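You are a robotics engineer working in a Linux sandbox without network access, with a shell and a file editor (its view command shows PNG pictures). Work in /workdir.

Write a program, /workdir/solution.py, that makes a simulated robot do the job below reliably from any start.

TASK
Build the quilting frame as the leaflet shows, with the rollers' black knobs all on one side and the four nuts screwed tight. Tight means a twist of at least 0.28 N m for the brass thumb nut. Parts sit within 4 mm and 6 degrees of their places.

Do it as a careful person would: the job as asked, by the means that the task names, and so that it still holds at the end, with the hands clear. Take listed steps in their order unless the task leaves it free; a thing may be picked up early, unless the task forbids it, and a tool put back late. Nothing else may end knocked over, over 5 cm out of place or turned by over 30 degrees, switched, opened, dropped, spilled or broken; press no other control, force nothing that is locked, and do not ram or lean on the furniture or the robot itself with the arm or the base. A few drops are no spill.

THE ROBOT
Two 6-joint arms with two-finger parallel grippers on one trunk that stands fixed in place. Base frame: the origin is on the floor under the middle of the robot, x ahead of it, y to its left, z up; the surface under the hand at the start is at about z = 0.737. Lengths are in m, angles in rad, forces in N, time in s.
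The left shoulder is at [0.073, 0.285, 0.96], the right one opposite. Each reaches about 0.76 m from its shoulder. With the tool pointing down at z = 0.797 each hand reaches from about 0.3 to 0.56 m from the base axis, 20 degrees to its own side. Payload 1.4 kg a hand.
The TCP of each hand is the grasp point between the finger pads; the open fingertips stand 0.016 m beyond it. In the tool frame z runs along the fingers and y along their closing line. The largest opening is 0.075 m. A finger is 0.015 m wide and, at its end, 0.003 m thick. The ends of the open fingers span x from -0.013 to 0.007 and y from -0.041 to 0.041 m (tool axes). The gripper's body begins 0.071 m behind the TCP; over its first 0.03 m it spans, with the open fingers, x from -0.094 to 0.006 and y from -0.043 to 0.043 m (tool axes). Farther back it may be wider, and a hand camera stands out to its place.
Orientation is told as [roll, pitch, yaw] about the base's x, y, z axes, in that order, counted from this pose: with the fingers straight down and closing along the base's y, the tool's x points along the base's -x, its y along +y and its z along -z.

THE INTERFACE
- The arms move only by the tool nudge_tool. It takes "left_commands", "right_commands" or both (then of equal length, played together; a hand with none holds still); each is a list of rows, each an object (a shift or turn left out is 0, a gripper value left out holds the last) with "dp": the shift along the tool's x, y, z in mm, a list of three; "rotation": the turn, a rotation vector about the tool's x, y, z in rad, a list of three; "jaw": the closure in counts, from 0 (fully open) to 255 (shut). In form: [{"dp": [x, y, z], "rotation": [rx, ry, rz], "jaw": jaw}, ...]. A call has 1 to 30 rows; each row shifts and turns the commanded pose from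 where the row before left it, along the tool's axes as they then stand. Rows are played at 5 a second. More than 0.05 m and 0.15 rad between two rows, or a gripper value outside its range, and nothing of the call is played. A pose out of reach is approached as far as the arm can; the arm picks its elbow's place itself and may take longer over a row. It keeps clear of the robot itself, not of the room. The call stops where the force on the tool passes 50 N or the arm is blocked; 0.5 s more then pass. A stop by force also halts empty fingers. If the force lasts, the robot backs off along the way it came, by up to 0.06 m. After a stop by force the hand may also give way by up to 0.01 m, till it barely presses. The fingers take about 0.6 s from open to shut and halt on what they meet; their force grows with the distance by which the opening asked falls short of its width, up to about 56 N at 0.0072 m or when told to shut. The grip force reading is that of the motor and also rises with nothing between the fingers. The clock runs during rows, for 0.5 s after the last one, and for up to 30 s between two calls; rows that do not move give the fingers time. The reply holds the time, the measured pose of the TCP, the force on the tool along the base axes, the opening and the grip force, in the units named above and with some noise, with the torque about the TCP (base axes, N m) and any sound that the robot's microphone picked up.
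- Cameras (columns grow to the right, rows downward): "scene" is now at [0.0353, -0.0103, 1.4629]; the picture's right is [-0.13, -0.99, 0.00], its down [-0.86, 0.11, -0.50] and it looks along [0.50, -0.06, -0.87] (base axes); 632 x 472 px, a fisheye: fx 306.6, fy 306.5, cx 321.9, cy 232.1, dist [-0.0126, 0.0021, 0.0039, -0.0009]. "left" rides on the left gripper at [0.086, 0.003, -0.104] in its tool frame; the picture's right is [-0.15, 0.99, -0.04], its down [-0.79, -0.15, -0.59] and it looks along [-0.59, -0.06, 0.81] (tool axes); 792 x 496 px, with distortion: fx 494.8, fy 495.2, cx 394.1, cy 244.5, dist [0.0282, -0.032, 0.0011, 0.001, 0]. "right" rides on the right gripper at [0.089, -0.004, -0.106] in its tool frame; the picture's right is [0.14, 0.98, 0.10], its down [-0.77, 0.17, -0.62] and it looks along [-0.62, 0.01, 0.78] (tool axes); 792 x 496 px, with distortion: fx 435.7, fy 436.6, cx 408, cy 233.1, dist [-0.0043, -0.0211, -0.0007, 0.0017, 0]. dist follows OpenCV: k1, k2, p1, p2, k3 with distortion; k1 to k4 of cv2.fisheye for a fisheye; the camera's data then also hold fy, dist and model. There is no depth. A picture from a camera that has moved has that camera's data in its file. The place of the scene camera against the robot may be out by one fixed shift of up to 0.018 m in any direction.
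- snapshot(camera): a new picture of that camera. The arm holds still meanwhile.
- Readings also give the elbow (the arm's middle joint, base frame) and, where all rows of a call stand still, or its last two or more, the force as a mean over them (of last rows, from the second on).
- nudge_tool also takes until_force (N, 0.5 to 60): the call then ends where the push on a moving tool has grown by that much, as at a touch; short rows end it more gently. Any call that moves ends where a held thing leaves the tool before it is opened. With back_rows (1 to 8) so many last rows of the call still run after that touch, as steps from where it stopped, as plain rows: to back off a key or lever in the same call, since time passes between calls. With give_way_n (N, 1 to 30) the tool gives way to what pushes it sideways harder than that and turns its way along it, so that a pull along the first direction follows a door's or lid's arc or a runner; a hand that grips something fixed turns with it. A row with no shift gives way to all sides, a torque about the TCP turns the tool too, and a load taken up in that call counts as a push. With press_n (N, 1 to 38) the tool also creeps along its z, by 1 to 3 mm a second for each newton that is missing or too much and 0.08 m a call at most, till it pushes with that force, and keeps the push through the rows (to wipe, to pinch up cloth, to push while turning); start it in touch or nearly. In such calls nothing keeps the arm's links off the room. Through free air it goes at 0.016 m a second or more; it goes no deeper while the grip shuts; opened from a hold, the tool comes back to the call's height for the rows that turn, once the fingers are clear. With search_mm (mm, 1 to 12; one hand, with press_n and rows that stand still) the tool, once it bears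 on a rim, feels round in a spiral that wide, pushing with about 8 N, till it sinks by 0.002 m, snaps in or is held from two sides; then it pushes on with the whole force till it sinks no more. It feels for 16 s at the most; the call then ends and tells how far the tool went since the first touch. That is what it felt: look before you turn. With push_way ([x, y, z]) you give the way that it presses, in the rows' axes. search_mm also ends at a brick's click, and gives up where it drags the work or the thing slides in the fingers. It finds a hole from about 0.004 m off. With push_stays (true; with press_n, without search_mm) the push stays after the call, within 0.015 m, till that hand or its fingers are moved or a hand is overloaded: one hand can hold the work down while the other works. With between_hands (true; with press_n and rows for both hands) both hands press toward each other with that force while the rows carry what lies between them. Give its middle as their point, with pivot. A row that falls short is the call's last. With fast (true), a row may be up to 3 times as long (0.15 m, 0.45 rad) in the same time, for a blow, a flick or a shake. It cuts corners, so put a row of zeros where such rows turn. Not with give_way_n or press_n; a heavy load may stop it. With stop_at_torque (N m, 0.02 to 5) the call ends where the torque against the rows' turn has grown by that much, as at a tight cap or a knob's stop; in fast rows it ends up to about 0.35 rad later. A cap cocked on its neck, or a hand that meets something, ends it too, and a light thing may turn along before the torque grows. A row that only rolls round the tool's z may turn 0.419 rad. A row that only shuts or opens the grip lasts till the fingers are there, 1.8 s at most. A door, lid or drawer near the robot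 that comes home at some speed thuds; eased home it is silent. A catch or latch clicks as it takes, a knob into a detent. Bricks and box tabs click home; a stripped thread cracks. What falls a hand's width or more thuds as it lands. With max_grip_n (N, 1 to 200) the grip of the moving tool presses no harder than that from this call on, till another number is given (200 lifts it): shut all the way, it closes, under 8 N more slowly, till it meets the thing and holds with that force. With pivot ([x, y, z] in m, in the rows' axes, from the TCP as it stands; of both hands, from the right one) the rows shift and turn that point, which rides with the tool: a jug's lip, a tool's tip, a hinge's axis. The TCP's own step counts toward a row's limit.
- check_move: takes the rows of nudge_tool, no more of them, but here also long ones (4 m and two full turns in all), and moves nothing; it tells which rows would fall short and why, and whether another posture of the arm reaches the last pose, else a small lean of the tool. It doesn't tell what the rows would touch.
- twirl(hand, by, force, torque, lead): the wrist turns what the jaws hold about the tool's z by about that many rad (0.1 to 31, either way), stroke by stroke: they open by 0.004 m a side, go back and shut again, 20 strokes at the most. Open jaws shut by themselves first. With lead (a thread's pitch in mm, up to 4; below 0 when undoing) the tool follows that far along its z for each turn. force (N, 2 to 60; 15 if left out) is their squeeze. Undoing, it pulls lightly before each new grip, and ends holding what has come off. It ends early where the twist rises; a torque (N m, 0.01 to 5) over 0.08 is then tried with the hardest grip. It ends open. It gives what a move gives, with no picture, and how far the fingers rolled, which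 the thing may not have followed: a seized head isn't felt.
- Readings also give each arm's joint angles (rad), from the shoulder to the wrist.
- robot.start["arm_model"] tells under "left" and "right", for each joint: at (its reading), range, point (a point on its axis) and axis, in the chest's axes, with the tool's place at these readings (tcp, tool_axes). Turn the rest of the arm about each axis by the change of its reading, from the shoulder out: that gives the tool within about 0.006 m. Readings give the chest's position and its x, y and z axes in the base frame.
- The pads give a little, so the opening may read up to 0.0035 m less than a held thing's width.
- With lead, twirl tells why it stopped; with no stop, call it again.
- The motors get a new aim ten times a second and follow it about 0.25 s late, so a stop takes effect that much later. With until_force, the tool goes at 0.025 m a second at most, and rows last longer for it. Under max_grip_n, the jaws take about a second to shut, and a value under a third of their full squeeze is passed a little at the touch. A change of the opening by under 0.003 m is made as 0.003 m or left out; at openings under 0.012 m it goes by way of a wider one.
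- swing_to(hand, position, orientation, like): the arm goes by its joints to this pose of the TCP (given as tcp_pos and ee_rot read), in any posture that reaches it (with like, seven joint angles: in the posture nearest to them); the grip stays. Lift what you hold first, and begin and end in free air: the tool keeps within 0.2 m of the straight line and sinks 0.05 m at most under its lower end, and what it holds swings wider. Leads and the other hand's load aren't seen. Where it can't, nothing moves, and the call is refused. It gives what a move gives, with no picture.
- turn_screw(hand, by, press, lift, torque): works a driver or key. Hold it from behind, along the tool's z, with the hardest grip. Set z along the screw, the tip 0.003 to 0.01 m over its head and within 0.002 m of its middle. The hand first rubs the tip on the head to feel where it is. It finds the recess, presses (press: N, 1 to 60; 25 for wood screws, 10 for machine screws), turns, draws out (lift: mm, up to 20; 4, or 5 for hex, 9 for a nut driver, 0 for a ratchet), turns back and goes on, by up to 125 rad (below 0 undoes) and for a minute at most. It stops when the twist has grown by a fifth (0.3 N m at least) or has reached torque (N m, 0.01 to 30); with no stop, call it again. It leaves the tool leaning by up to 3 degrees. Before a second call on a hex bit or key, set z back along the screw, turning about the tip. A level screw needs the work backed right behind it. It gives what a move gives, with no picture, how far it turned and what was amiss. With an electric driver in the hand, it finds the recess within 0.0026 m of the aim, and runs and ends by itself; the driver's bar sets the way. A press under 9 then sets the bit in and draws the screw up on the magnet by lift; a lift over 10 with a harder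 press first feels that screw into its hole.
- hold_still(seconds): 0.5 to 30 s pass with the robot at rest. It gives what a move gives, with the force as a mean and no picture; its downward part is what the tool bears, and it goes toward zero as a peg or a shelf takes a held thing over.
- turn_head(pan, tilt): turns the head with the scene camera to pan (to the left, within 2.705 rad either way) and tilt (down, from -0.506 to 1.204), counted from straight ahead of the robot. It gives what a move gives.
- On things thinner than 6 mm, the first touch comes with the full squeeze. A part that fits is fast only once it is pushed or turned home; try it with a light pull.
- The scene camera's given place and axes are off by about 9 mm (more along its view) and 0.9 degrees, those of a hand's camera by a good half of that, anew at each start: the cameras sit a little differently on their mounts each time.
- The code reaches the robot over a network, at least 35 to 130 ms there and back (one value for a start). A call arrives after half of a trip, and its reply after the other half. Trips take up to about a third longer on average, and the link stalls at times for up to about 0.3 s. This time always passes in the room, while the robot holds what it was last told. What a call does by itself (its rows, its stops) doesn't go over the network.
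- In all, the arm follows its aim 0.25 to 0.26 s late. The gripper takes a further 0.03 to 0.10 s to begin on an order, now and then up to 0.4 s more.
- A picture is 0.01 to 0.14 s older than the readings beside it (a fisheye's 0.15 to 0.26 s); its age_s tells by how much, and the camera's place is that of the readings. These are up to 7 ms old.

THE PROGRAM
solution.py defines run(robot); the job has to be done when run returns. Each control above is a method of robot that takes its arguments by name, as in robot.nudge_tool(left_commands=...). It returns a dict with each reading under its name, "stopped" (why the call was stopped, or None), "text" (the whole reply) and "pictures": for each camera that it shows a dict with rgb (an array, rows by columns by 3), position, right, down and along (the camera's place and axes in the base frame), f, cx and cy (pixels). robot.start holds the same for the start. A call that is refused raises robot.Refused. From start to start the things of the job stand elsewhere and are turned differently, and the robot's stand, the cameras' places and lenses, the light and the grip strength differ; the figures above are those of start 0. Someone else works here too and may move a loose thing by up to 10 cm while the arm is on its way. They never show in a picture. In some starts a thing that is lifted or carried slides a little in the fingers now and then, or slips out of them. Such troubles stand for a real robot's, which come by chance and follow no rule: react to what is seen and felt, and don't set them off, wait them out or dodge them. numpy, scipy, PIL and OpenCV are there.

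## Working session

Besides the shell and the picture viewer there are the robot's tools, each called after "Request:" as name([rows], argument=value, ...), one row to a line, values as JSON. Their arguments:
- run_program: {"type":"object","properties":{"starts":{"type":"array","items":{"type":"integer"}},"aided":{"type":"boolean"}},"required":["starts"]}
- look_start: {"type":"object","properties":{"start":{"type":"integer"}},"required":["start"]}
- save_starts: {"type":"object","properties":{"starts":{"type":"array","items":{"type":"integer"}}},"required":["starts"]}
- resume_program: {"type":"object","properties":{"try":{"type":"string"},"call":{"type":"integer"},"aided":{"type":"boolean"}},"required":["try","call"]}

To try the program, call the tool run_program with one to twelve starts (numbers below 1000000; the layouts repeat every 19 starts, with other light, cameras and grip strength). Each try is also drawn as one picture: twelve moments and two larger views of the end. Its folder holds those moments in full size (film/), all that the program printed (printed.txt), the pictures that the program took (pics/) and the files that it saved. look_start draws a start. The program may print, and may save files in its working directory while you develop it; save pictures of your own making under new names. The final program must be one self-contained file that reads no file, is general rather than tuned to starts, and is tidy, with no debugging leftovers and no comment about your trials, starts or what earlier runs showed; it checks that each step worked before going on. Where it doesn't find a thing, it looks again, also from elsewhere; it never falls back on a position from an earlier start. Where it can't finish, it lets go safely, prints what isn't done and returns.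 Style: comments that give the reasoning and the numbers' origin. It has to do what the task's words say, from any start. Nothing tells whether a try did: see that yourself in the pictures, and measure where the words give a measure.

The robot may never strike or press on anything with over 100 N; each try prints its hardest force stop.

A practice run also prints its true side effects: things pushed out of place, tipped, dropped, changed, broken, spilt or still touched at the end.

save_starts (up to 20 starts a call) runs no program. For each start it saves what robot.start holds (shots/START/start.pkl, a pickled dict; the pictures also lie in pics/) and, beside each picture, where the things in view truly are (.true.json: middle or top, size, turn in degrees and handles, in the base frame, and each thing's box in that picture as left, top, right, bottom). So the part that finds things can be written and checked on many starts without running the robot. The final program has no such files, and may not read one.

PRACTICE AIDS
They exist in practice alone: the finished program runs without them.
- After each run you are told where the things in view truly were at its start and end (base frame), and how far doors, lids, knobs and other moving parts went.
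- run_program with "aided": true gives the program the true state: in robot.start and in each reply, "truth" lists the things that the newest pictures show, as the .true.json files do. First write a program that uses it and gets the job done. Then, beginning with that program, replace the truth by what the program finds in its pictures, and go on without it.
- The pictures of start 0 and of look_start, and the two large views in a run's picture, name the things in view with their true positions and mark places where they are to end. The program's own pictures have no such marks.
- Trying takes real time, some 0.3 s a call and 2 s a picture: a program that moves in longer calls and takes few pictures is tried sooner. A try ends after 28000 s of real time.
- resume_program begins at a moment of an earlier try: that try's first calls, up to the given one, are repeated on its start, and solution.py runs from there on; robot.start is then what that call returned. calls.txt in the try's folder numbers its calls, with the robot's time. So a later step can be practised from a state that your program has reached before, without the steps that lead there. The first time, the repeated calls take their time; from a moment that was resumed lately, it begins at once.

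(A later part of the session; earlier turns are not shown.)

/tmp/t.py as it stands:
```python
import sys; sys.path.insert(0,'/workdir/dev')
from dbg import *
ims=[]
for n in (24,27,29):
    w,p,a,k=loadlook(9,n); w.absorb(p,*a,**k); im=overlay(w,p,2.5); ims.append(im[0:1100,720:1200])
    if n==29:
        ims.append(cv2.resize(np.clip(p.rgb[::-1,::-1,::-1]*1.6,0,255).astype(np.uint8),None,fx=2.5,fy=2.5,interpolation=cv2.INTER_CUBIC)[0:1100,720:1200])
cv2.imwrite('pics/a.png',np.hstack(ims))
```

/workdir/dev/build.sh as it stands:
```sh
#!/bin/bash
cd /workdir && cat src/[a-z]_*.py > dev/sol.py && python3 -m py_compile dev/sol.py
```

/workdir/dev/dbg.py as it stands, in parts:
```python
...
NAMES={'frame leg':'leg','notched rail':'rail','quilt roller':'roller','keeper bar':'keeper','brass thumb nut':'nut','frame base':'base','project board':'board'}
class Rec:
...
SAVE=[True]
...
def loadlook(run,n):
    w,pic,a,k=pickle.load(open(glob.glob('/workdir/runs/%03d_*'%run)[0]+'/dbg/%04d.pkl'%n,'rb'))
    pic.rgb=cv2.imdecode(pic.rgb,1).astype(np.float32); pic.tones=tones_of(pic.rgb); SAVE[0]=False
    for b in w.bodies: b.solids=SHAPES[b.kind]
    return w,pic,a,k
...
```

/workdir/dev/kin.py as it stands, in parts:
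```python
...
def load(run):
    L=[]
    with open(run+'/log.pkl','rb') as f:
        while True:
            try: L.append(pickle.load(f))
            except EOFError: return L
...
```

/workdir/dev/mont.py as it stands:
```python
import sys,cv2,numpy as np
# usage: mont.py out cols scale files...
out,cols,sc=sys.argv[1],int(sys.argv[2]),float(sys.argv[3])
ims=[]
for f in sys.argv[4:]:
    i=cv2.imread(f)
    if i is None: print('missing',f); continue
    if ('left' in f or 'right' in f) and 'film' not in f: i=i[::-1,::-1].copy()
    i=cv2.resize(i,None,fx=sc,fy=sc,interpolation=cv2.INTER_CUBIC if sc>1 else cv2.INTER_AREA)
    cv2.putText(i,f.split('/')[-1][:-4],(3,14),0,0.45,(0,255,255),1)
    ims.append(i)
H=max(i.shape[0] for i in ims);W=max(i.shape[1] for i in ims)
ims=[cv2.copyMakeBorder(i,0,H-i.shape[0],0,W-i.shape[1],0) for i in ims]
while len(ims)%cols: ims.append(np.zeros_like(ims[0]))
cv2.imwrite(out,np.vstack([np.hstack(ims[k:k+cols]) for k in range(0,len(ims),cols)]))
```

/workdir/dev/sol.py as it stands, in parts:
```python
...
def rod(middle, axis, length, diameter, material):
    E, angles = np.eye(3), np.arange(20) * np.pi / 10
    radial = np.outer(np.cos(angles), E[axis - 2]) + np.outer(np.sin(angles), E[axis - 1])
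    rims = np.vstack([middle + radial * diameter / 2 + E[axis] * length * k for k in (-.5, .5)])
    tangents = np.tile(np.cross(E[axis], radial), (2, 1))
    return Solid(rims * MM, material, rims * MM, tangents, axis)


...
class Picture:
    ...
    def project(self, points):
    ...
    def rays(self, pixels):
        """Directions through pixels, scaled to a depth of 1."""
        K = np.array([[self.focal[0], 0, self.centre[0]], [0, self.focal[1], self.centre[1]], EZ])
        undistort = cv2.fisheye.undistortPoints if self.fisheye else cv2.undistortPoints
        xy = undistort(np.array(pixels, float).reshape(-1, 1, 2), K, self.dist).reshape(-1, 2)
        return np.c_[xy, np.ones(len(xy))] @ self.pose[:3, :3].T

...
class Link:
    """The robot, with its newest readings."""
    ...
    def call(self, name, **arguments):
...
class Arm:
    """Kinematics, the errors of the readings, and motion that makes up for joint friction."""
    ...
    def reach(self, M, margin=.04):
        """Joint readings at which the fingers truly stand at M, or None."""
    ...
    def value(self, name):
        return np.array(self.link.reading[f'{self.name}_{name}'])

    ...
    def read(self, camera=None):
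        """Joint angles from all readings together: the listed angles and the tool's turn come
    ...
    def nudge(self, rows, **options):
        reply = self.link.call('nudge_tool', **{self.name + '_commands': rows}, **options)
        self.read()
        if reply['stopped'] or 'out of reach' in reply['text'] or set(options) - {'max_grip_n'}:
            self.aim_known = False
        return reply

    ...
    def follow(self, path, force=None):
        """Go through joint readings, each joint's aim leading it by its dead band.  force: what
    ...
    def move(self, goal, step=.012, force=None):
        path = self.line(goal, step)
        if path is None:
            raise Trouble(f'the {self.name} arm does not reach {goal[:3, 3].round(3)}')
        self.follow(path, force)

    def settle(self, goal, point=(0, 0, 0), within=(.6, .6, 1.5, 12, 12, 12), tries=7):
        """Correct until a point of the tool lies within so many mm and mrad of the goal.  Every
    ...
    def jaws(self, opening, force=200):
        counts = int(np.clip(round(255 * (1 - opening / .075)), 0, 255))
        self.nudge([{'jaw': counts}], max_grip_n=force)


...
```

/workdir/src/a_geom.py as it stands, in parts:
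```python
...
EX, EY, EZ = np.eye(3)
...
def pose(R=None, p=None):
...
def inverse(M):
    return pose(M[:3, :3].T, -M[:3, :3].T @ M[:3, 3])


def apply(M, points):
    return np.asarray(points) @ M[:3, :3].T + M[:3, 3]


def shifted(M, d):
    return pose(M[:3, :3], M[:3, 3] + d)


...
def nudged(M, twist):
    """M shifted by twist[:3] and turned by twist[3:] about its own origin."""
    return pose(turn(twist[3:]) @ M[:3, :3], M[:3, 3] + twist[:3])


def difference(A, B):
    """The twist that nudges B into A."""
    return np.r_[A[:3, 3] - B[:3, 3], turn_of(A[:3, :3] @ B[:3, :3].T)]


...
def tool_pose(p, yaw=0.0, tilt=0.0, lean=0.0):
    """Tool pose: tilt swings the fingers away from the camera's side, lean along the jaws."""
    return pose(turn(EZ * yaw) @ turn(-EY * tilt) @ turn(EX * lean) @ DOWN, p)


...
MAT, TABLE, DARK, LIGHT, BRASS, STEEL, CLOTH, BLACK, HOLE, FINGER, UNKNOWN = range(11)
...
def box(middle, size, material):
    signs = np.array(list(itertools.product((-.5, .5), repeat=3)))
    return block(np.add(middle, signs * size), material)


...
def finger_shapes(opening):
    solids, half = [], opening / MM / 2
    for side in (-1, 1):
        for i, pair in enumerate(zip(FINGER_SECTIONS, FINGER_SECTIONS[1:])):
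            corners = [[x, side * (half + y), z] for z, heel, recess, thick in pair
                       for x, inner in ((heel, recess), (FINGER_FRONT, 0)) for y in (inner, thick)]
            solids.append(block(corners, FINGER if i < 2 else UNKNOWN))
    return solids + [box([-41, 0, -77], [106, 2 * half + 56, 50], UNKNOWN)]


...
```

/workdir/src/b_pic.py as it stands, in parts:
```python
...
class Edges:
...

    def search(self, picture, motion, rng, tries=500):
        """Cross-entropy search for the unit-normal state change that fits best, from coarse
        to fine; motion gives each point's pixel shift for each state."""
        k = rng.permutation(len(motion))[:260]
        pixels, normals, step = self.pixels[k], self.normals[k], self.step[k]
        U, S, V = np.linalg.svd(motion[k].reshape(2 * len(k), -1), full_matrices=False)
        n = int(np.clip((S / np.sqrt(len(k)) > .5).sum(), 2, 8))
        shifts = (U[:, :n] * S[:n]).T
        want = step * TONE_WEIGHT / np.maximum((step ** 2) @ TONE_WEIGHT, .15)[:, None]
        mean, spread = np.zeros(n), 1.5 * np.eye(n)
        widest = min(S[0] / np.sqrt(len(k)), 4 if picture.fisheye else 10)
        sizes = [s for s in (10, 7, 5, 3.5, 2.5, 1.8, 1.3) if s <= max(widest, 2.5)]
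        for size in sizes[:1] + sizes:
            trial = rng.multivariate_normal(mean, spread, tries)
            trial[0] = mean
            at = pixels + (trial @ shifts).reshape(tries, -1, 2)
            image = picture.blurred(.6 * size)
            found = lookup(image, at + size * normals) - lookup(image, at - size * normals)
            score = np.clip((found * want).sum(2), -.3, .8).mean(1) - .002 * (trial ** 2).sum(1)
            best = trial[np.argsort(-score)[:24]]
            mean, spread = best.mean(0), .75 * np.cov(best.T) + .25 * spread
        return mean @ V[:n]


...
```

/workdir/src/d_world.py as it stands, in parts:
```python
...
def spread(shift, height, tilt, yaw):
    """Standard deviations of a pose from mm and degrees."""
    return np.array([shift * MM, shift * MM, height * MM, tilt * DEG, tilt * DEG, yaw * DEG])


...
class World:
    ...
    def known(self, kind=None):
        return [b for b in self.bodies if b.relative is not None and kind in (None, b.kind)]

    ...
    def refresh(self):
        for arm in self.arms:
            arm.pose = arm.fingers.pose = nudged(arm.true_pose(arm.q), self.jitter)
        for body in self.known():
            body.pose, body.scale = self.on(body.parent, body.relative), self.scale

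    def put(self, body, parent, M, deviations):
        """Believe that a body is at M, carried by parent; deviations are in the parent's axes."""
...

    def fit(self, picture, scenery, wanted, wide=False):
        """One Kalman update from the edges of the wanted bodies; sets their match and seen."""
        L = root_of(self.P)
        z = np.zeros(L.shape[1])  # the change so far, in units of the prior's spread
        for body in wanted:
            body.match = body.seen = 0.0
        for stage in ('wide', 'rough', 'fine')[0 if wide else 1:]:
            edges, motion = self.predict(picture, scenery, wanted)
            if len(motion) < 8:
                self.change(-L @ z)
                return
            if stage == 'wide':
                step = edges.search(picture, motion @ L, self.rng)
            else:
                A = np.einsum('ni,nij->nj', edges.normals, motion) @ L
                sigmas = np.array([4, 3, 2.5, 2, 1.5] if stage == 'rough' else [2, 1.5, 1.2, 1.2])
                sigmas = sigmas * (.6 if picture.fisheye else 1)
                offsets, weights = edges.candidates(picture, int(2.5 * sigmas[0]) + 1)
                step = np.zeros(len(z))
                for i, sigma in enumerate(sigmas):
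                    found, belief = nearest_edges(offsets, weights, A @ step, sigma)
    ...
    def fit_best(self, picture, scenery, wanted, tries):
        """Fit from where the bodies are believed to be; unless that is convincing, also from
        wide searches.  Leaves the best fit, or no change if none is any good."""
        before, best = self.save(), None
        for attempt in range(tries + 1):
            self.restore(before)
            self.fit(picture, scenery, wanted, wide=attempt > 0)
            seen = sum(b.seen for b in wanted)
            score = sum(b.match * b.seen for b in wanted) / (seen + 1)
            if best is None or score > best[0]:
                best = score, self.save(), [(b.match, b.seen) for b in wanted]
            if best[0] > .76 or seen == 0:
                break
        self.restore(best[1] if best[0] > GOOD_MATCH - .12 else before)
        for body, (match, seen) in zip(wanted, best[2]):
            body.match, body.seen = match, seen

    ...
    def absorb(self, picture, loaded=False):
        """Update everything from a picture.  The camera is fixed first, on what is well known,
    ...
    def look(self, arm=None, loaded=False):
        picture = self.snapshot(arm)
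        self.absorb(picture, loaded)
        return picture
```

View /workdir/pics/a.png

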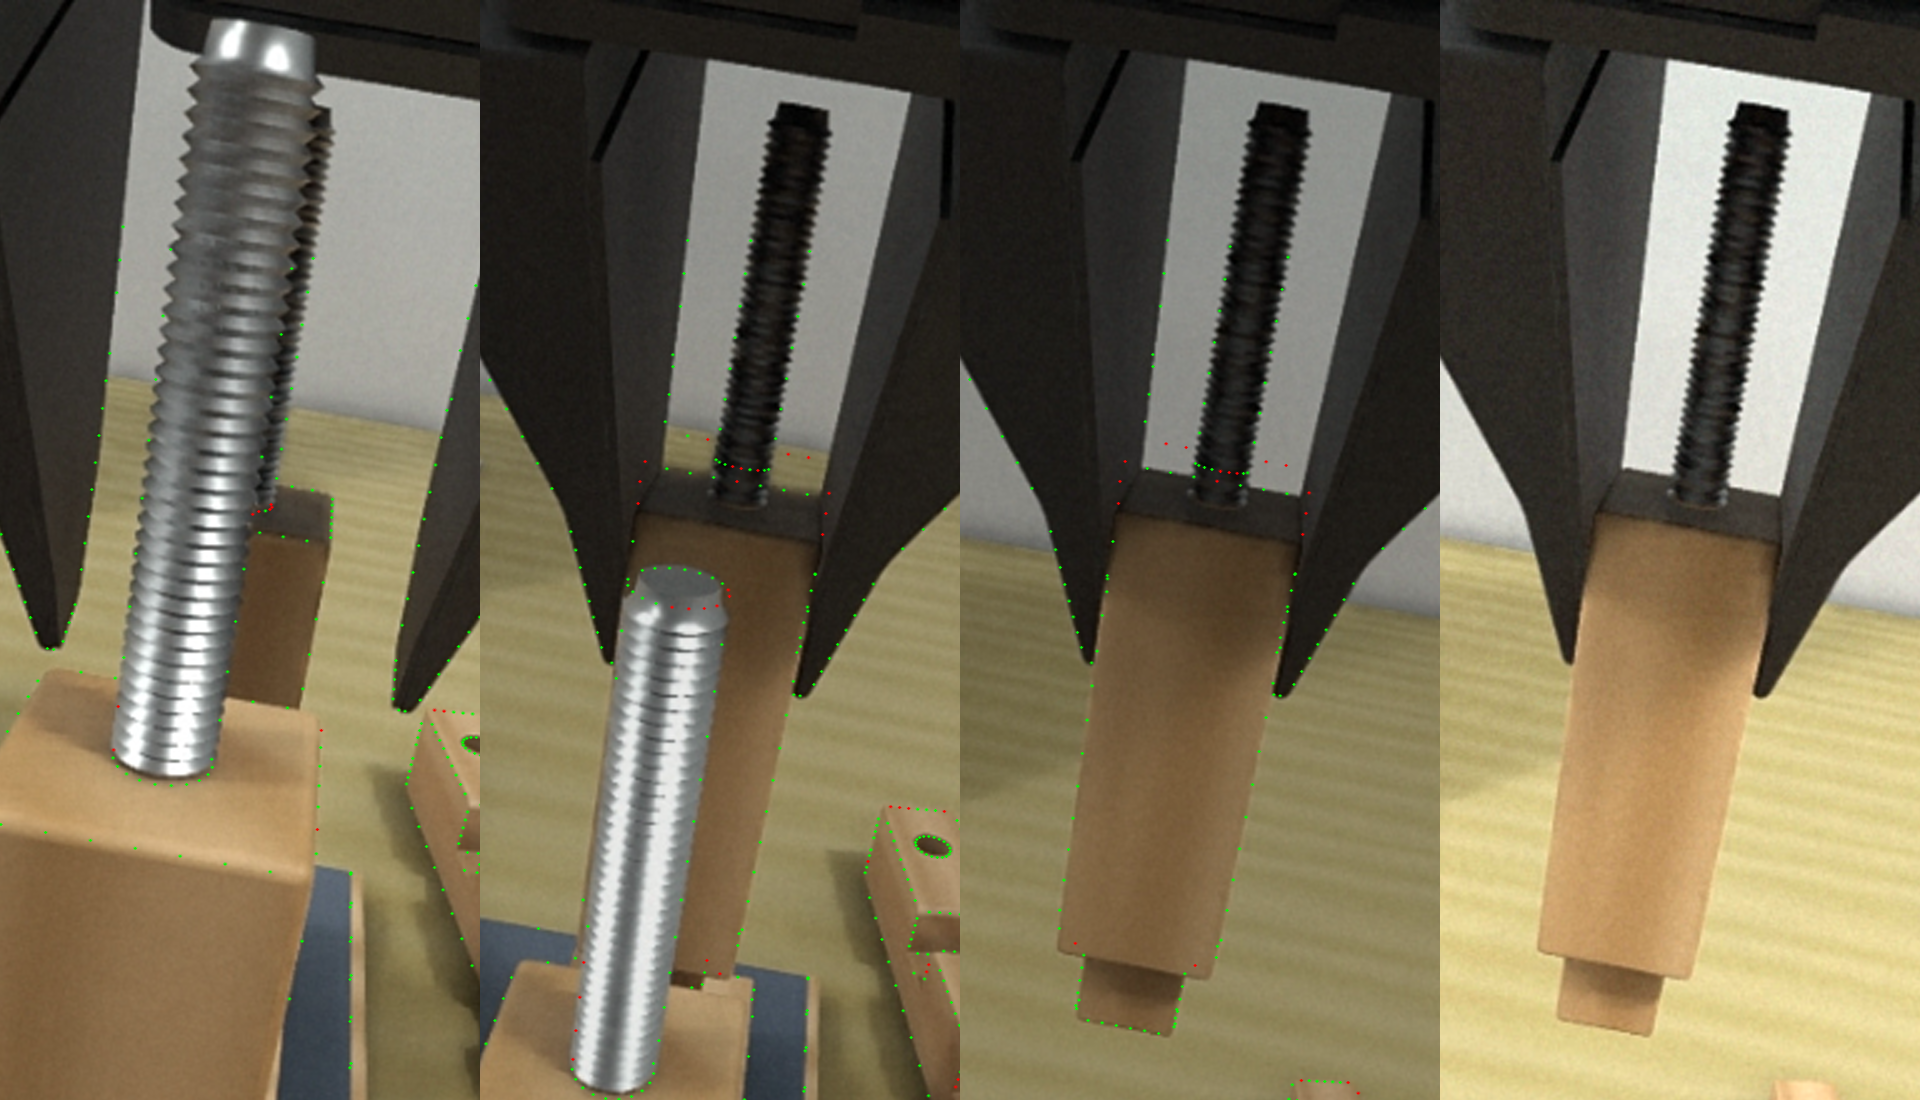

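```bash
cd /workdir; python3 - <<'E'
s=open('src/a_geom.py').read()
s=s.replace("box([-41, 0, -77], [106, 2 * half + 56, 50], UNKNOWN)","box([-43, 0, -88], [102, 2 * half + 56, 50], UNKNOWN)")
open('src/a_geom.py','w').write(s)
s=open('src/b_pic.py').read()
s=s.replace('''    def search(self, picture, motion, rng, tries=500):
        """Cross-entropy search for the unit-normal state change that fits best, from coarse
        to fine; motion gives each point's pixel shift for each state."""''','''    def search(self, picture, motion, rng, signed, tries=500):
        """Cross-entropy search for the unit-normal state change that fits best, from coarse
        to fine; motion gives each point's pixel shift for each state.  Unless signed, any step
        counts, as the hand's shadow can turn the expected one round."""''')
s=s.replace('''            score = np.clip((found * want).sum(2), -.3, .8).mean(1) - .002 * (trial ** 2).sum(1)
''','''            if signed:
                score = np.clip((found * want).sum(2), -.3, .8)
            else:
                score = np.minimum(abs(found) @ np.float32([3, 2]), .8)
            score = score.mean(1) - .002 * (trial ** 2).sum(1)
''')
s=s.replace("widest = min(S[0] / np.sqrt(len(k)), 4 if picture.fisheye else 10)","widest = min(S[0] / np.sqrt(len(k)), 4 if picture.fisheye else 10 if signed else 5)")
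open('src/b_pic.py','w').write(s)
s=open('src/d_world.py').read()
s=s.replace("def fit(self, picture, scenery, wanted, wide=False):","def fit(self, picture, scenery, wanted, attempt=0):")
s=s.replace("[0 if wide else 1:]","[0 if attempt else 1:]").replace("edges.search(picture, motion @ L, self.rng)","edges.search(picture, motion @ L, self.rng, signed=attempt % 2)")
s=s.replace("wide=attempt > 0","attempt")
open('src/d_world.py','w').write(s)
s=open('dev/dbg.py').read()
s+='''def resume(robot,run,n):
    w,pic,a,k=loadlook(run,n); w.link.robot=Rec(robot,n); w.absorb(pic,*a,**k); SAVE[0]=True
    return w,w.link.robot
'''
open('dev/dbg.py','w').write(s)
E
dev/build.sh; sed -i 's/for n in (24,27,29)/for n in (27,)/' /tmp/t.py; python3 /tmp/t.py
cat > solution.py <<'E'
import sys; sys.path.insert(0,'/workdir/dev')
from dbg import *
def run(robot):
    w,robot=resume(robot,9,62); link=w.link; L,R=w.arms; leg=w.known('leg')[3]
    def go(a,M):
        q=a.reach(M); n=int(abs(q-a.q).max()/.08)+1; a.follow(list(np.linspace(a.q,q,n+1)[1:]))
    def tr(name): print('   truth',[(t['centre'],t['yaw'],t['tilt']) for t in robot.truth if NAMES[t['name']]==name and t['centre'][2]>.8 and t['centre'][1]>-.3])
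    R.move(shifted(R.pose,EZ*.07)); w.look(R)
    nut=w.known('nut')[3]; yaw=.6; tilt=.0
    def G(): return tool_pose(apply(nut.pose,[0,0,.012]),yaw,tilt)
    go(R,shifted(G(),EZ*.17)); R.move(shifted(G(),EZ*.03)); w.look(R); R.move(shifted(G(),EZ*.003)); print(R.settle(G())*1000); w.look(R); R.jaws(0); print('width',R.opening)
    w.put(nut,R,nut.pose,spread(1,1,2,0)); R.move(shifted(R.pose,EZ*.04),.005); w.look(R)
    R.move(shifted(R.pose,EZ*.12)); w.look(R); print(nut.relative[:3,3]*1000); tr('nut')
    def goal(h):
        M=tool_pose([0,0,0],.4,0); return shifted(M,apply(leg.pose,[0,0,(117.5+7)*w.mm+h])-apply(M,nut.relative[:3,3]))
    R.move(goal(.02)); w.look(R); R.move(goal(.004)); print(R.settle(goal(.004))*1000); w.look(R); print(R.settle(goal(.004))*1000);w.look(R); tr('nut'); tr('leg')
    def st(tag): w.refresh(); print(tag,robot.n,link.reading['t'],difference(R.pose,goal(0))*1000,R.value('contact_force'),R.value('moment')*100)
    R.nudge([{'dp':[0,0,0]}]*3,press_n=6,search_mm=3); st('search'); w.look(R,True); tr('nut'); tr('leg')
    for i in range(3):
        link.call('twirl',hand='right',by=12,lead=1.25,torque=.35); R.read(); st('twirl')
        w.put(nut,w.base,nut.pose,spread(2,3,1,0)); w.look(R); tr('nut'); tr('leg')
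E
```

```text
  look #0 right cam 1.0mm 0.22deg s=0.9490 f=0.87 (0.4s)  leg5:0.65/47[-2.9 -0.6 -2.8][-0.7  3.1  0.2]
```

Request:
resume_program(try="009_start0", call=62, aided=true)

```text
start 0: the program ran to its end; ended at 250 s after 37 calls; force stops 0; side effects: frame leg4 is still touched; picture: runs/010_start0/film.png
truly, at the start (base frame, m): frame leg middle [0.249, -0.373, 0.814], turned 86.0 degrees; frame leg middle [0.315, -0.377, 0.814], turned 86.0 degrees; frame leg middle [0.382, -0.381, 0.814], turned 86.0 degrees; frame leg middle [0.448, -0.385, 0.814], turned 86.0 degrees; notched rail middle [0.416, 0.18, 0.758], turned 169.0 degrees; notched rail middle [0.461, -0.455, 0.748], turned 6.0 degrees; quilt roller middle [0.396, 0.37, 0.763], turned -4.0 degrees; quilt roller middle [0.392, 0.314, 0.763], turned -4.0 degrees; quilt roller middle [0.388, 0.257, 0.763], turned -4.0 degrees; keeper bar middle [0.396, -0.304, 0.752], turned 173.0 degrees; keeper bar middle [0.214, -0.274, 0.752], turned 89.0 degrees; brass thumb nut middle [0.271, 0.118, 0.753], turned -53.0 degrees; brass thumb nut middle [0.269, 0.058, 0.753], turned 61.0 degrees; brass thumb nut middle [0.267, -0.017, 0.753], turned 53.0 degrees; brass thumb nut middle [0.258, -0.114, 0.753], turned -17.0 degrees; project board middle [0.372, -0.005, 0.753], turned -94.0 degrees
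truly, at the end (base frame, m): frame leg middle [0.249, -0.373, 0.814], turned 86.0 degrees; frame leg middle [0.316, -0.377, 0.814], turned 86.0 degrees; frame leg middle [0.382, -0.381, 0.814], turned 86.0 degrees; frame leg middle [0.473, -0.136, 0.814], turned 85.0 degrees; notched rail middle [0.416, 0.18, 0.758], turned 169.0 degrees; notched rail middle [0.461, -0.455, 0.748], turned 6.0 degrees; quilt roller middle [0.396, 0.371, 0.763], turned -4.0 degrees; quilt roller middle [0.392, 0.314, 0.763], turned -4.0 degrees; quilt roller middle [0.389, 0.257, 0.763], turned -4.0 degrees; keeper bar middle [0.396, -0.304, 0.752], turned 173.0 degrees; keeper bar middle [0.214, -0.274, 0.752], turned 89.0 degrees; brass thumb nut middle [0.271, 0.118, 0.753], turned -53.0 degrees; brass thumb nut middle [0.269, 0.058, 0.753], turned 61.0 degrees; brass thumb nut middle [0.267, -0.017, 0.753], turned 53.0 degrees; brass thumb nut middle [0.473, -0.136, 0.879], turned -133.0 degrees; frame base middle [0.408, -0.007, 0.756], turned -93.0 degrees
m 1.3mm 0.30deg s=0.9494 f=0.86 (0.1s) 
[-0.5 -0.   0.7 -4.3 -1.   3. ]
  look #74 right cam 0.5mm 0.13deg s=0.9492 f=0.81 (0.1s)  bas1:0.62/59
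width 0.0243
  look #77 right cam 0.9mm 0.23deg s=0.9496 f=0.85 (0.1s)  nut16:0.80/49[-0.4 -0.3  0.2][-0.4  1.   0. ]
  look #79 right cam 0.9mm 0.10deg s=0.9496 f=0.88 (0.2s)  rol8:0.84/22[-2.   0.4  0.1][-0.  0. -0.] rol9:0.61/37[-1.8 -0.3 -0. ][-0.   0.  -0.5] nut16:0.65/47
[ 0.8  0.  11.3]
   truth [([0.259, -0.114, 0.913], -17.0, 0)]
  look #81 right cam 0.5mm 0.16deg s=0.9490 f=0.87 (0.1s)  nut16:0.70/47
[ 0.2  0.1 -1.2 -3.8  5.5  2.3]
  look #90 right cam 0.5mm 0.15deg s=0.9493 f=0.87 (0.1s)  nut16:0.79/47
[ 0.6  0.2 -0.8 -3.1  4.1  2.1]
  look #91 right cam 0.3mm 0.08deg s=0.9494 f=0.87 (0.1s)  nut16:0.77/47
   truth [([0.469, -0.136, 0.888], -29.0, 0)]
   truth [([0.47, -0.136, 0.814], 87.0, 0)]
   #92 nudge_tool: None the right tool went since the first touch: [0.0001, -0.0001, -0.0003]
search 92 130.4 [ -0.6   0.6  -7.4  30.2 -70.6  -2.4] [ 7.6  3.  13.2] [-11.  33.  -7.]
  look #93 right cam 2.9mm 0.25deg s=0.9496 f=0.86 (0.1s)  nut16:0.82/48
   truth [([0.47, -0.136, 0.879], -30.0, 0)]
   truth [([0.47, -0.136, 0.814], 86.0, 0)]
   #94 twirl: the arm has no room for the strokes fingers rolled: 1.798|strokes: 5|stopped: the arm has no room for the strokes
twirl 94 161.3 [    0.4     3.6   -47.6    43.9    13.3 -2143.9] [3.3 1.2 2. ] [-9. 12. 17.]
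  look #95 right cam 3.0mm 0.57deg s=0.9508 f=0.75 (0.9s)  leg5:0.38/34 kee11:0.59/80 nut16:0.07/33
   truth [([0.47, -0.136, 0.879], -132.0, 0)]
   truth [([0.47, -0.136, 0.814], 85.0, 0)]
   #96 twirl: the arm has no room for the strokes fingers rolled: 0.052|strokes: 3|stopped: the arm has no room for the strokes
twirl 96 218.6 [  -17.5  -144.1  -129.1    18.4    34.  -2150.3] [-0.2  1.1  3.2] [-11.   2.  13.]
  look #97 right cam 2.6mm 0.47deg s=0.9516 f=0.70 (0.8s)  boa0:0.34/47 bas1:0.51/61 leg5:0.37/31 kee11:0.56/73 nut16:0.12/23
   truth [([0.473, -0.136, 0.879], -133.0, 0)]
   truth [([0.473, -0.136, 0.814], 85.0, 0)]
   #98 twirl: the arm has no room for the strokes fingers rolled: 0.052|strokes: 3|stopped: the arm has no room for the strokes
twirl 98 250.2 [  -17.4  -146.3  -128.4    10.5    39.3 -2157.4] [4.  3.  0.9] [ -5. -11.  12.]
  look #99 right cam 2.9mm 0.35deg s=0.9521 f=0.70 (0.8s)  boa0:0.44/45 bas1:0.57/61 leg5:0.54/37 kee11:0.63/67 nut16:0.11/35
   truth [([0.473, -0.136, 0.879], -133.0, 0)]
   truth [([0.473, -0.136, 0.814], 85.0, 0)]
```

View /workdir/runs/010_start0/film.png

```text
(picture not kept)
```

```bash
cd /workdir; python3 dev/mont.py pics/a.png 2 1 runs/010_start0/dbg/00{74,91,93,95}.jpg; python3 - <<'E'
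import pickle
f=open('/workdir/runs/010_start0/log.pkl','rb'); L=[]
try:
    while 1: L.append(pickle.load(f))
except EOFError: pass
for n,k,r in L[-9:]:
    if 'right_tcp_pos' in r: print(n,r['right_tcp_pos'],r['right_ee_rot'],r['right_joint angles'],r['right_grip_width'])
print(L[-8][2]['text'])
E
```

```text
nudge_tool [0.4693, -0.1303, 0.8881] [-0.009, -0.117, 0.405] [0.396, 0.787, 0.0, 1.08, 1.157, 1.578, -0.007] 0.0243
twirl [0.471, -0.1301, 0.8492] [0.06, 0.043, -1.742] [0.298, 0.606, 0.0, 1.573, 0.892, 1.559, 2.042] 0.023
twirl [0.474, -0.131, 0.8286] [0.028, 0.039, -1.747] [0.291, 0.668, 0.0, 1.552, 0.88, 1.548, 2.04] 0.0237
twirl [0.4736, -0.1339, 0.829] [0.015, 0.035, -1.758] [0.284, 0.674, 0.0, 1.541, 0.899, 1.546, 2.044] 0.0237
t: 130.4
left_tcp_pos: [0.4181, 0.0812, 0.8463]
left_ee_rot: [0.021, -0.471, -1.323]
left_contact_force: [-0.5, 0.3, -0.8]
left_mean force: [0.26, -0.36, -0.09]
left_moment: [0.01, -0.04, 0.03]
left_grip_width: 0.0749
left_grip_force: 0.0
left_joint angles: [0.49, 0.475, 0.0, 1.791, 0.531, 1.243, -0.77]
left_elbow: [0.1841, 0.234, 1.1951]
right_tcp_pos: [0.4693, -0.1303, 0.8881]
right_ee_rot: [-0.009, -0.117, 0.405]
right_contact_force: [7.6, 3.0, 13.2]
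right_mean force: [1.49, 0.46, 8.47]
right_moment: [-0.11, 0.33, -0.07]
right_grip_width: 0.0243
right_grip_force: 55.3
right_joint angles: [0.396, 0.787, 0.0, 1.08, 1.157, 1.578, -0.007]
right_elbow: [0.251, -0.2199, 1.146]
right joints allow a turn about the tool's z of: [2.094, -2.094]
the right tool went since the first touch: [0.0001, -0.0001, -0.0003]
chest position: [-0.0003, -0.0001, 0.9601]
chest axes: [[1.0, 0.0, 0.0002], [0.0, 1.0, 0.0], [-0.0002, 0.0, 1.0]]
head pan, tilt: [-0.126, 1.047]
```

View /workdir/pics/a.png

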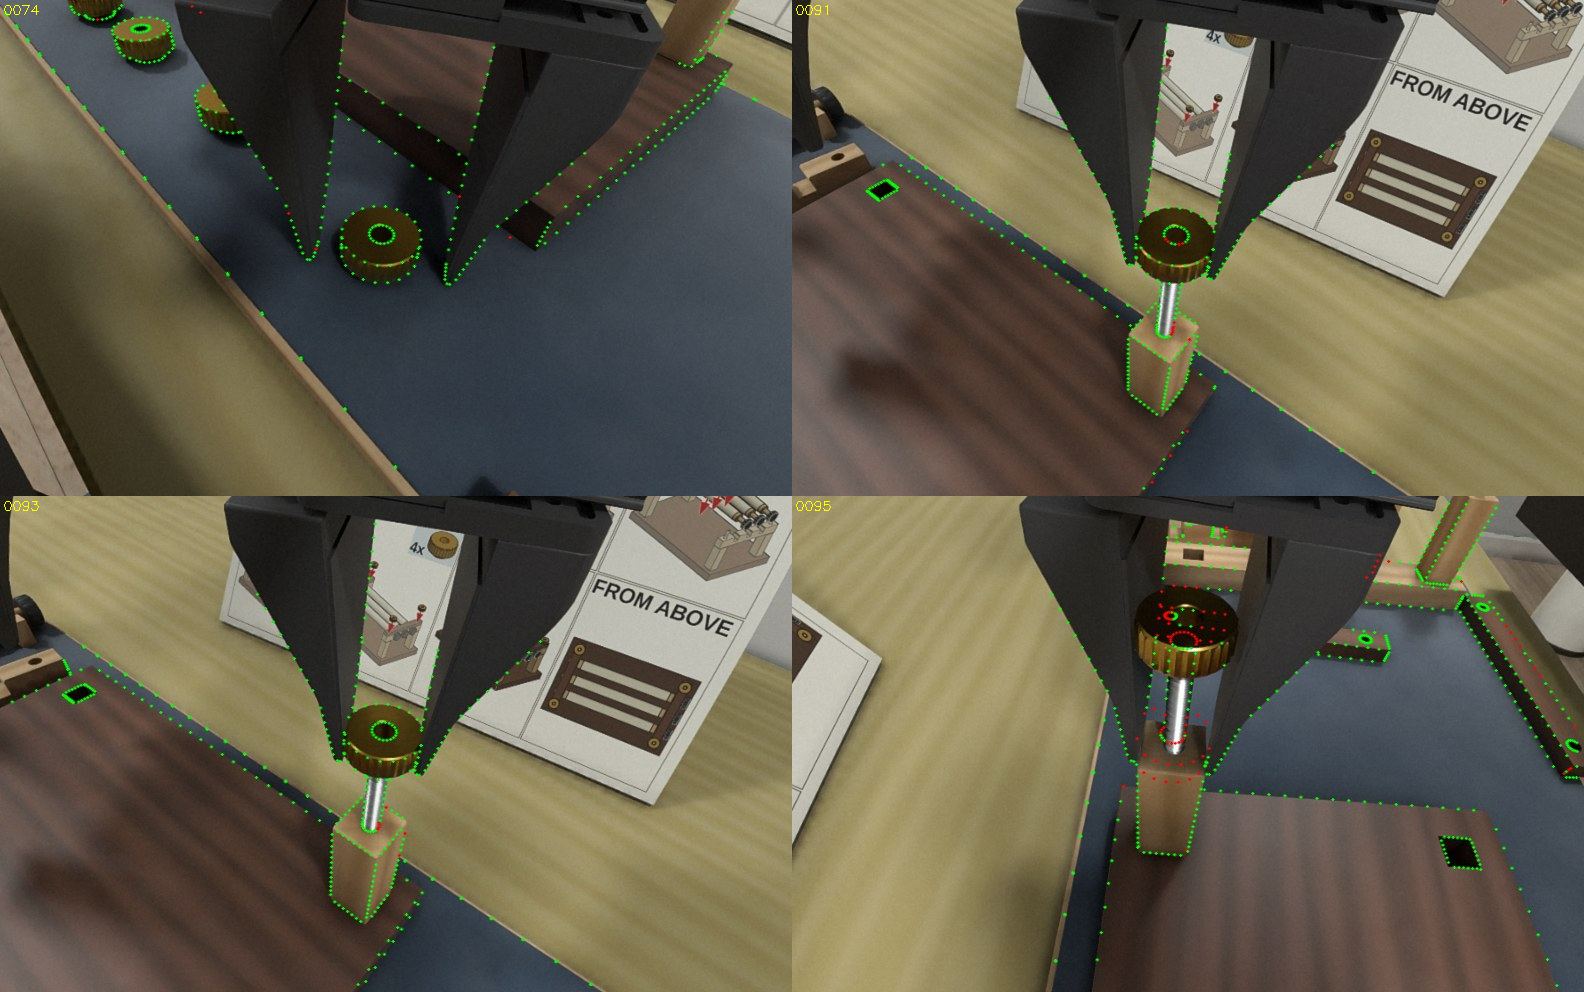

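```bash
cd /workdir; cat > solution.py <<'E'
import sys; sys.path.insert(0,'/workdir/dev')
from dbg import *
def run(robot):
    w,robot=resume(robot,9,62); link=w.link; L,R=w.arms; leg=w.known('leg')[3]
    def go(a,M):
        q=a.reach(M); n=int(abs(q-a.q).max()/.08)+1; a.follow(list(np.linspace(a.q,q,n+1)[1:]))
    R.move(shifted(R.pose,EZ*.09)); 
    go(L,tool_pose([.36,.20,.84],-1.57,.75)); w.look(L)
    for M in (tool_pose([.35,-.02,.82],0,.6),tool_pose([.33,-.04,.79],0,.0),tool_pose([.35,-.06,.80],-1.2,.4),tool_pose([.35,.0,.80],1.57,.5)):
        go(R,shifted(M,EZ*.12)); go(R,M); w.look(R); w.look(L); go(R,shifted(M,EZ*.12))
E
```

```text
(no output)
```

Request:
resume_program(try="009_start0", call=62, aided=true)

```text
start 0: the program ran to its end; ended at 118 s after 24 calls; force stops 0; side effects: none; picture: runs/011_start0/film.png
truly, at the start (base frame, m): frame leg middle [0.249, -0.373, 0.814], turned 86.0 degrees; frame leg middle [0.315, -0.377, 0.814], turned 86.0 degrees; frame leg middle [0.382, -0.381, 0.814], turned 86.0 degrees; frame leg middle [0.448, -0.385, 0.814], turned 86.0 degrees; notched rail middle [0.416, 0.18, 0.758], turned 169.0 degrees; notched rail middle [0.461, -0.455, 0.748], turned 6.0 degrees; quilt roller middle [0.396, 0.37, 0.763], turned -4.0 degrees; quilt roller middle [0.392, 0.314, 0.763], turned -4.0 degrees; quilt roller middle [0.388, 0.257, 0.763], turned -4.0 degrees; keeper bar middle [0.396, -0.304, 0.752], turned 173.0 degrees; keeper bar middle [0.214, -0.274, 0.752], turned 89.0 degrees; brass thumb nut middle [0.271, 0.118, 0.753], turned -53.0 degrees; brass thumb nut middle [0.269, 0.058, 0.753], turned 61.0 degrees; brass thumb nut middle [0.267, -0.017, 0.753], turned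 53.0 degrees; brass thumb nut middle [0.258, -0.114, 0.753], turned -17.0 degrees; project board middle [0.372, -0.005, 0.753], turned -94.0 degrees
truly, at the end (base frame, m): frame leg middle [0.249, -0.373, 0.814], turned 86.0 degrees; frame leg middle [0.316, -0.377, 0.814], turned 86.0 degrees; frame leg middle [0.382, -0.381, 0.814], turned 86.0 degrees; frame leg middle [0.47, -0.136, 0.814], turned 87.0 degrees; notched rail middle [0.416, 0.18, 0.758], turned 169.0 degrees; notched rail middle [0.461, -0.455, 0.748], turned 6.0 degrees; quilt roller middle [0.396, 0.37, 0.763], turned -4.0 degrees; quilt roller middle [0.392, 0.314, 0.763], turned -4.0 degrees; quilt roller middle [0.389, 0.257, 0.763], turned -4.0 degrees; keeper bar middle [0.396, -0.304, 0.752], turned 173.0 degrees; keeper bar middle [0.214, -0.274, 0.752], turned 89.0 degrees; brass thumb nut middle [0.271, 0.118, 0.753], turned -53.0 degrees; brass thumb nut middle [0.269, 0.058, 0.753], turned 61.0 degrees; brass thumb nut middle [0.267, -0.017, 0.753], turned 53.0 degrees; brass thumb nut middle [0.258, -0.114, 0.753], turned -17.0 degrees; frame base middle [0.406, -0.007, 0.756], turned -93.0 degrees
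  look #62 left cam 0.4mm 0.06deg s=0.9497 f=0.87 (0.2s)  leg5:0.79/21[-2.6 -0.4  1.1][0.  0.5 0.3]
  look #65 left cam 1.4mm 0.29deg s=0.9488 f=0.77 (0.2s)  nut13:0.83/60[ 0.9  0.4 -0. ][0. 0. 0.]
  look #68 right cam 1.3mm 0.20deg s=0.9481 f=0.84 (0.1s) 
  look #69 left cam 0.4mm 0.09deg s=0.9481 f=0.85 (0.2s) 
  look #73 right cam 1.5mm 0.19deg s=0.9492 f=0.85 (0.1s) 
  look #74 left cam 0.4mm 0.07deg s=0.9491 f=0.76 (0.2s) 
  look #78 right cam 1.4mm 0.24deg s=0.9496 f=0.87 (0.2s) 
  look #79 left cam 0.3mm 0.07deg s=0.9495 f=0.76 (0.2s) 
  look #84 right cam 1.0mm 0.33deg s=0.9491 f=0.86 (0.4s)  rol8:0.77/24[-1.4  0.4  0.3][-0.   0.  -0.1] rol9:0.77/21[-1.2  0.3  0.1][0.  0.  0.1]
  look #85 left cam 0.2mm 0.04deg s=0.9491 f=0.76 (0.2s)  nut16:0.62/19
```

```bash
cd /workdir; cat > dev/handview.py <<'E'
import sys; sys.path.insert(0,'/workdir/dev')
from dbg import *
ims=[]
for n in (69,74,79,85):
    w,p,a,k=loadlook(11,n); w.absorb(p,*a,**k); R=w.arms[1]
    im=(255*(p.rgb[...,::-1]/255)**.6).astype(np.uint8).copy()
    def wire(s,M,c):
        px=p.project(apply(M,s.points))
        for u in px: cv2.circle(im,tuple((u*16).round().astype(int)),12,c,-1,cv2.LINE_AA,4)
    cam=R.pose@nudged(R.camera,R.errors[-6:]); print(nudged(R.camera,R.errors[-6:])[:3,3]*1000,R.camera[:3,3]*1000)
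    wire(box([0,0,-13],[26,26,26],0),cam,(0,255,0))
    wire(rod([35,0,-118],0,100,12,0),R.pose,(0,255,255))
    wire(rod([-44,0,-130],2,120,60,0),R.pose,(255,255,0))
    for s in finger_shapes(R.opening)[:-1]+[box([-44,0,-68],[102,R.opening*1000+50,28],0)]: wire(s,R.pose,(0,0,255))
    ims.append(im[::-1,::-1])
cv2.imwrite('pics/a.png',np.vstack([np.hstack(ims[:2]),np.hstack(ims[2:])]))
E
python3 dev/handview.py | grep -v look
```

```text
[ 94.9  -4.6 -99.6] [  88.2   -4.5 -106.3]
[ 94.9  -4.6 -99.6] [  88.2   -4.5 -106.3]
[ 94.9  -4.5 -99.6] [  88.2   -4.5 -106.3]
[ 94.8  -4.5 -99.7] [  88.2   -4.5 -106.3]
```

View /workdir/pics/a.png

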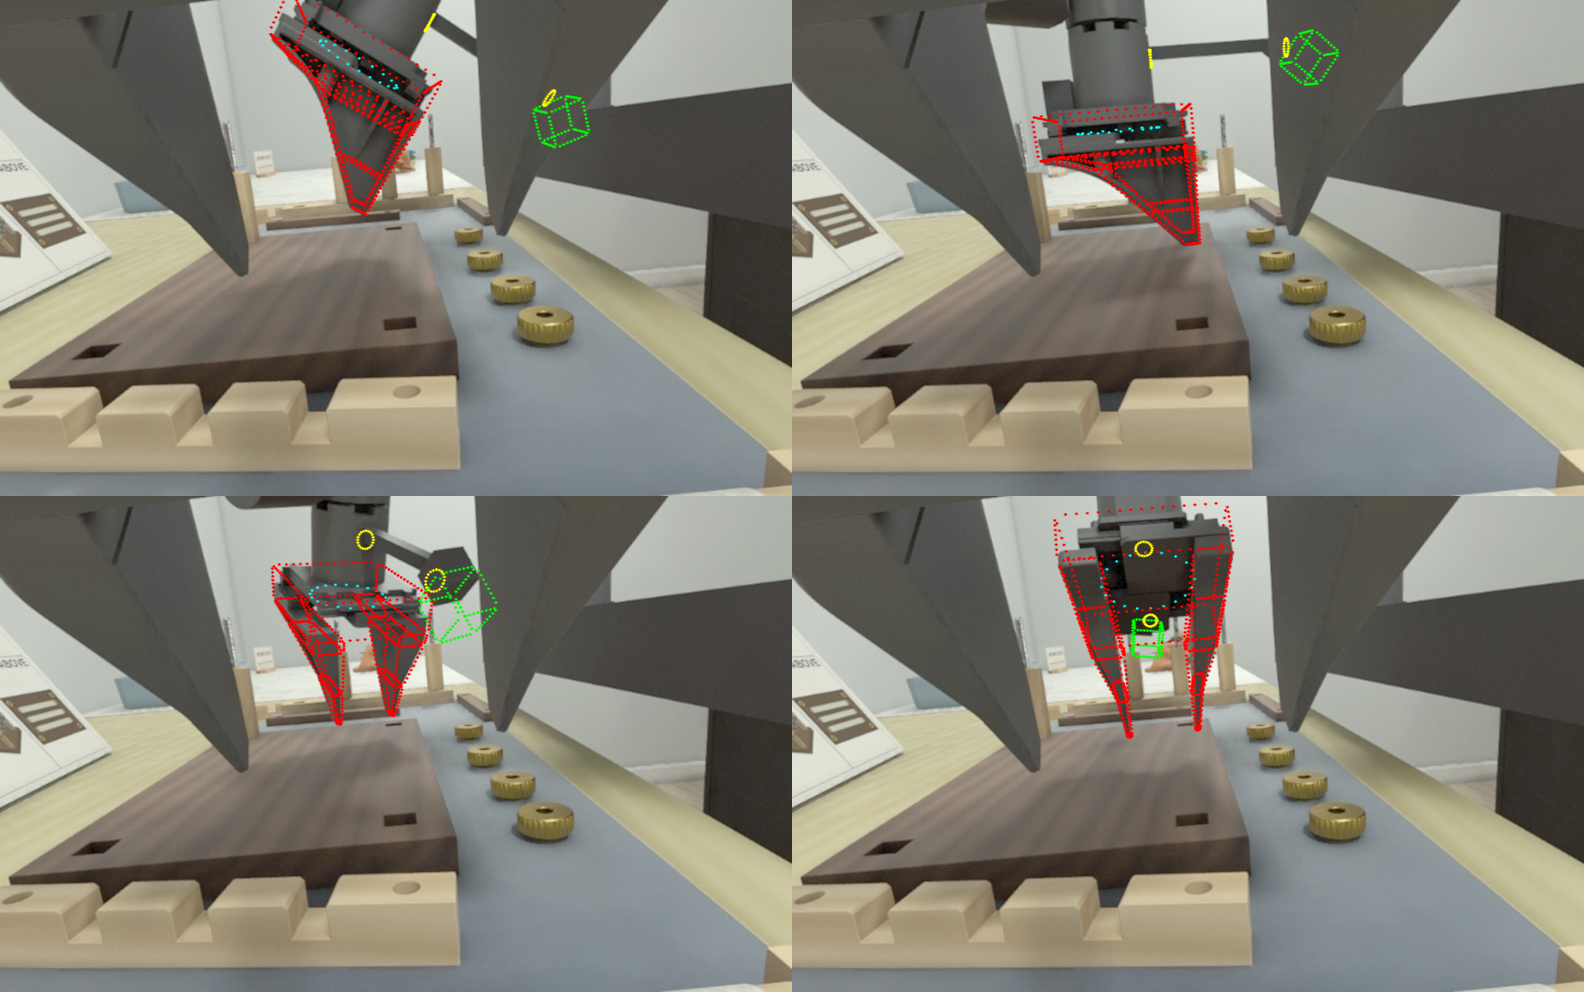

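```bash
cd /workdir; cat > /tmp/t.py <<'E'
import sys; sys.path.insert(0,'/workdir/dev')
from dbg import *
ims=[]
for n,c in ((79,(447,79)),(85,(354,120))):
    w,p,a,k=loadlook(11,n); w.absorb(p,*a,**k); R=w.arms[1]
    M=inverse(R.pose); e=apply(M,p.pose[:3,3]); r=M[:3,:3]@p.rays([[791-c[0],495-c[1]]])[0]
    print([(e+r*t)*1000 for t in ((0-e[1])/r[1],(-.005-e[1])/r[1],(.09-e[0])/r[0])])
    im=cv2.resize((255*(p.rgb[...,::-1]/255)**.5).astype(np.uint8),None,fx=5,fy=5,interpolation=cv2.INTER_CUBIC)
    px=p.project(apply(R.pose@R.camera,box([0,0,-14],[26,26,26],0).points))
    for u in px: cv2.circle(im,tuple(((u*5+2)*16).round().astype(int)),24,(0,255,0),-1,cv2.LINE_AA,4)
    ims.append(im[::-1,::-1][c[1]*5-350:c[1]*5+350,c[0]*5-400:c[0]*5+400])
cv2.imwrite('pics/a.png',np.hstack(ims))
for s in range(20):
    st=pickle.load(open('shots/%d/start.pkl'%s,'rb')); l=Link(type('r',(),{'start':st})); print(s,[Arm(l,n,None).camera[:3,3]*1000 for n in ('left','right')])
E
python3 /tmp/t.py | grep -v look
```

```text
[array([  96.9,    0. , -124.1]), array([  89.1,   -5. , -121.8]), array([  90. ,   -4.4, -122.1])]
[array([1104.5,    0. , -726.2]), array([-517.2,   -5. ,  234. ]), array([  90. ,   -3.1, -125.6])]
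0 [array([  86.5,    2.3, -103.7]), array([  88.2,   -4.5, -106.3])]
1 [array([  89.8,    4.8, -106. ]), array([  85.1,   -3.3, -102. ])]
2 [array([  81.9,    8.1, -106.6]), array([  78.9,  -14.2, -103. ])]
3 [array([  78.3,   13.6, -100.4]), array([  79.6,   -6.1, -102.3])]
4 [array([  78.8,   11.4, -101. ]), array([  86.1,  -12.8, -104.8])]
5 [array([  81.6,    9.3, -103.5]), array([  88.4,   -6.6, -105.9])]
6 [array([  82.9,   14.1, -102.6]), array([  80.7,   -4.6, -104.8])]
7 [array([  86.4,   14.1, -105.2]), array([  85.5,   -2.2, -104.4])]
8 [array([  87.3,    1.8, -104.8]), array([  81.6,  -11.3, -105.1])]
9 [array([  80.6,    2.5, -104.6]), array([  78. ,   -2.6, -102.1])]
10 [array([  84.4,   12.3, -105.5]), array([  75.5,  -13. , -100.5])]
11 [array([  85.3,    8.4, -102.6]), array([  83.1,  -10.8, -101.4])]
12 [array([  80.7,   10. , -100.8]), array([  80.1,   -6.7, -103.2])]
13 [array([  85.1,    2.1, -105.9]), array([  83.6,   -6.2, -106.6])]
14 [array([  80. ,    1.6, -102.7]), array([  85.6,   -7.2, -104.5])]
15 [array([  82.4,    8.5, -100.3]), array([  85.1,   -4.1, -104.2])]
16 [array([  81. ,   10.5, -104.7]), array([  78.4,   -7.3, -103. ])]
17 [array([  83.5,   12.8, -103.4]), array([  77.2,   -4.5, -101.6])]
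18 [array([  85.6,   11.3, -106.3]), array([  81.4,   -6.3, -100.6])]
19 [array([  82.5,    9.7, -103.4]), array([  81.1,  -13. , -103.8])]
```

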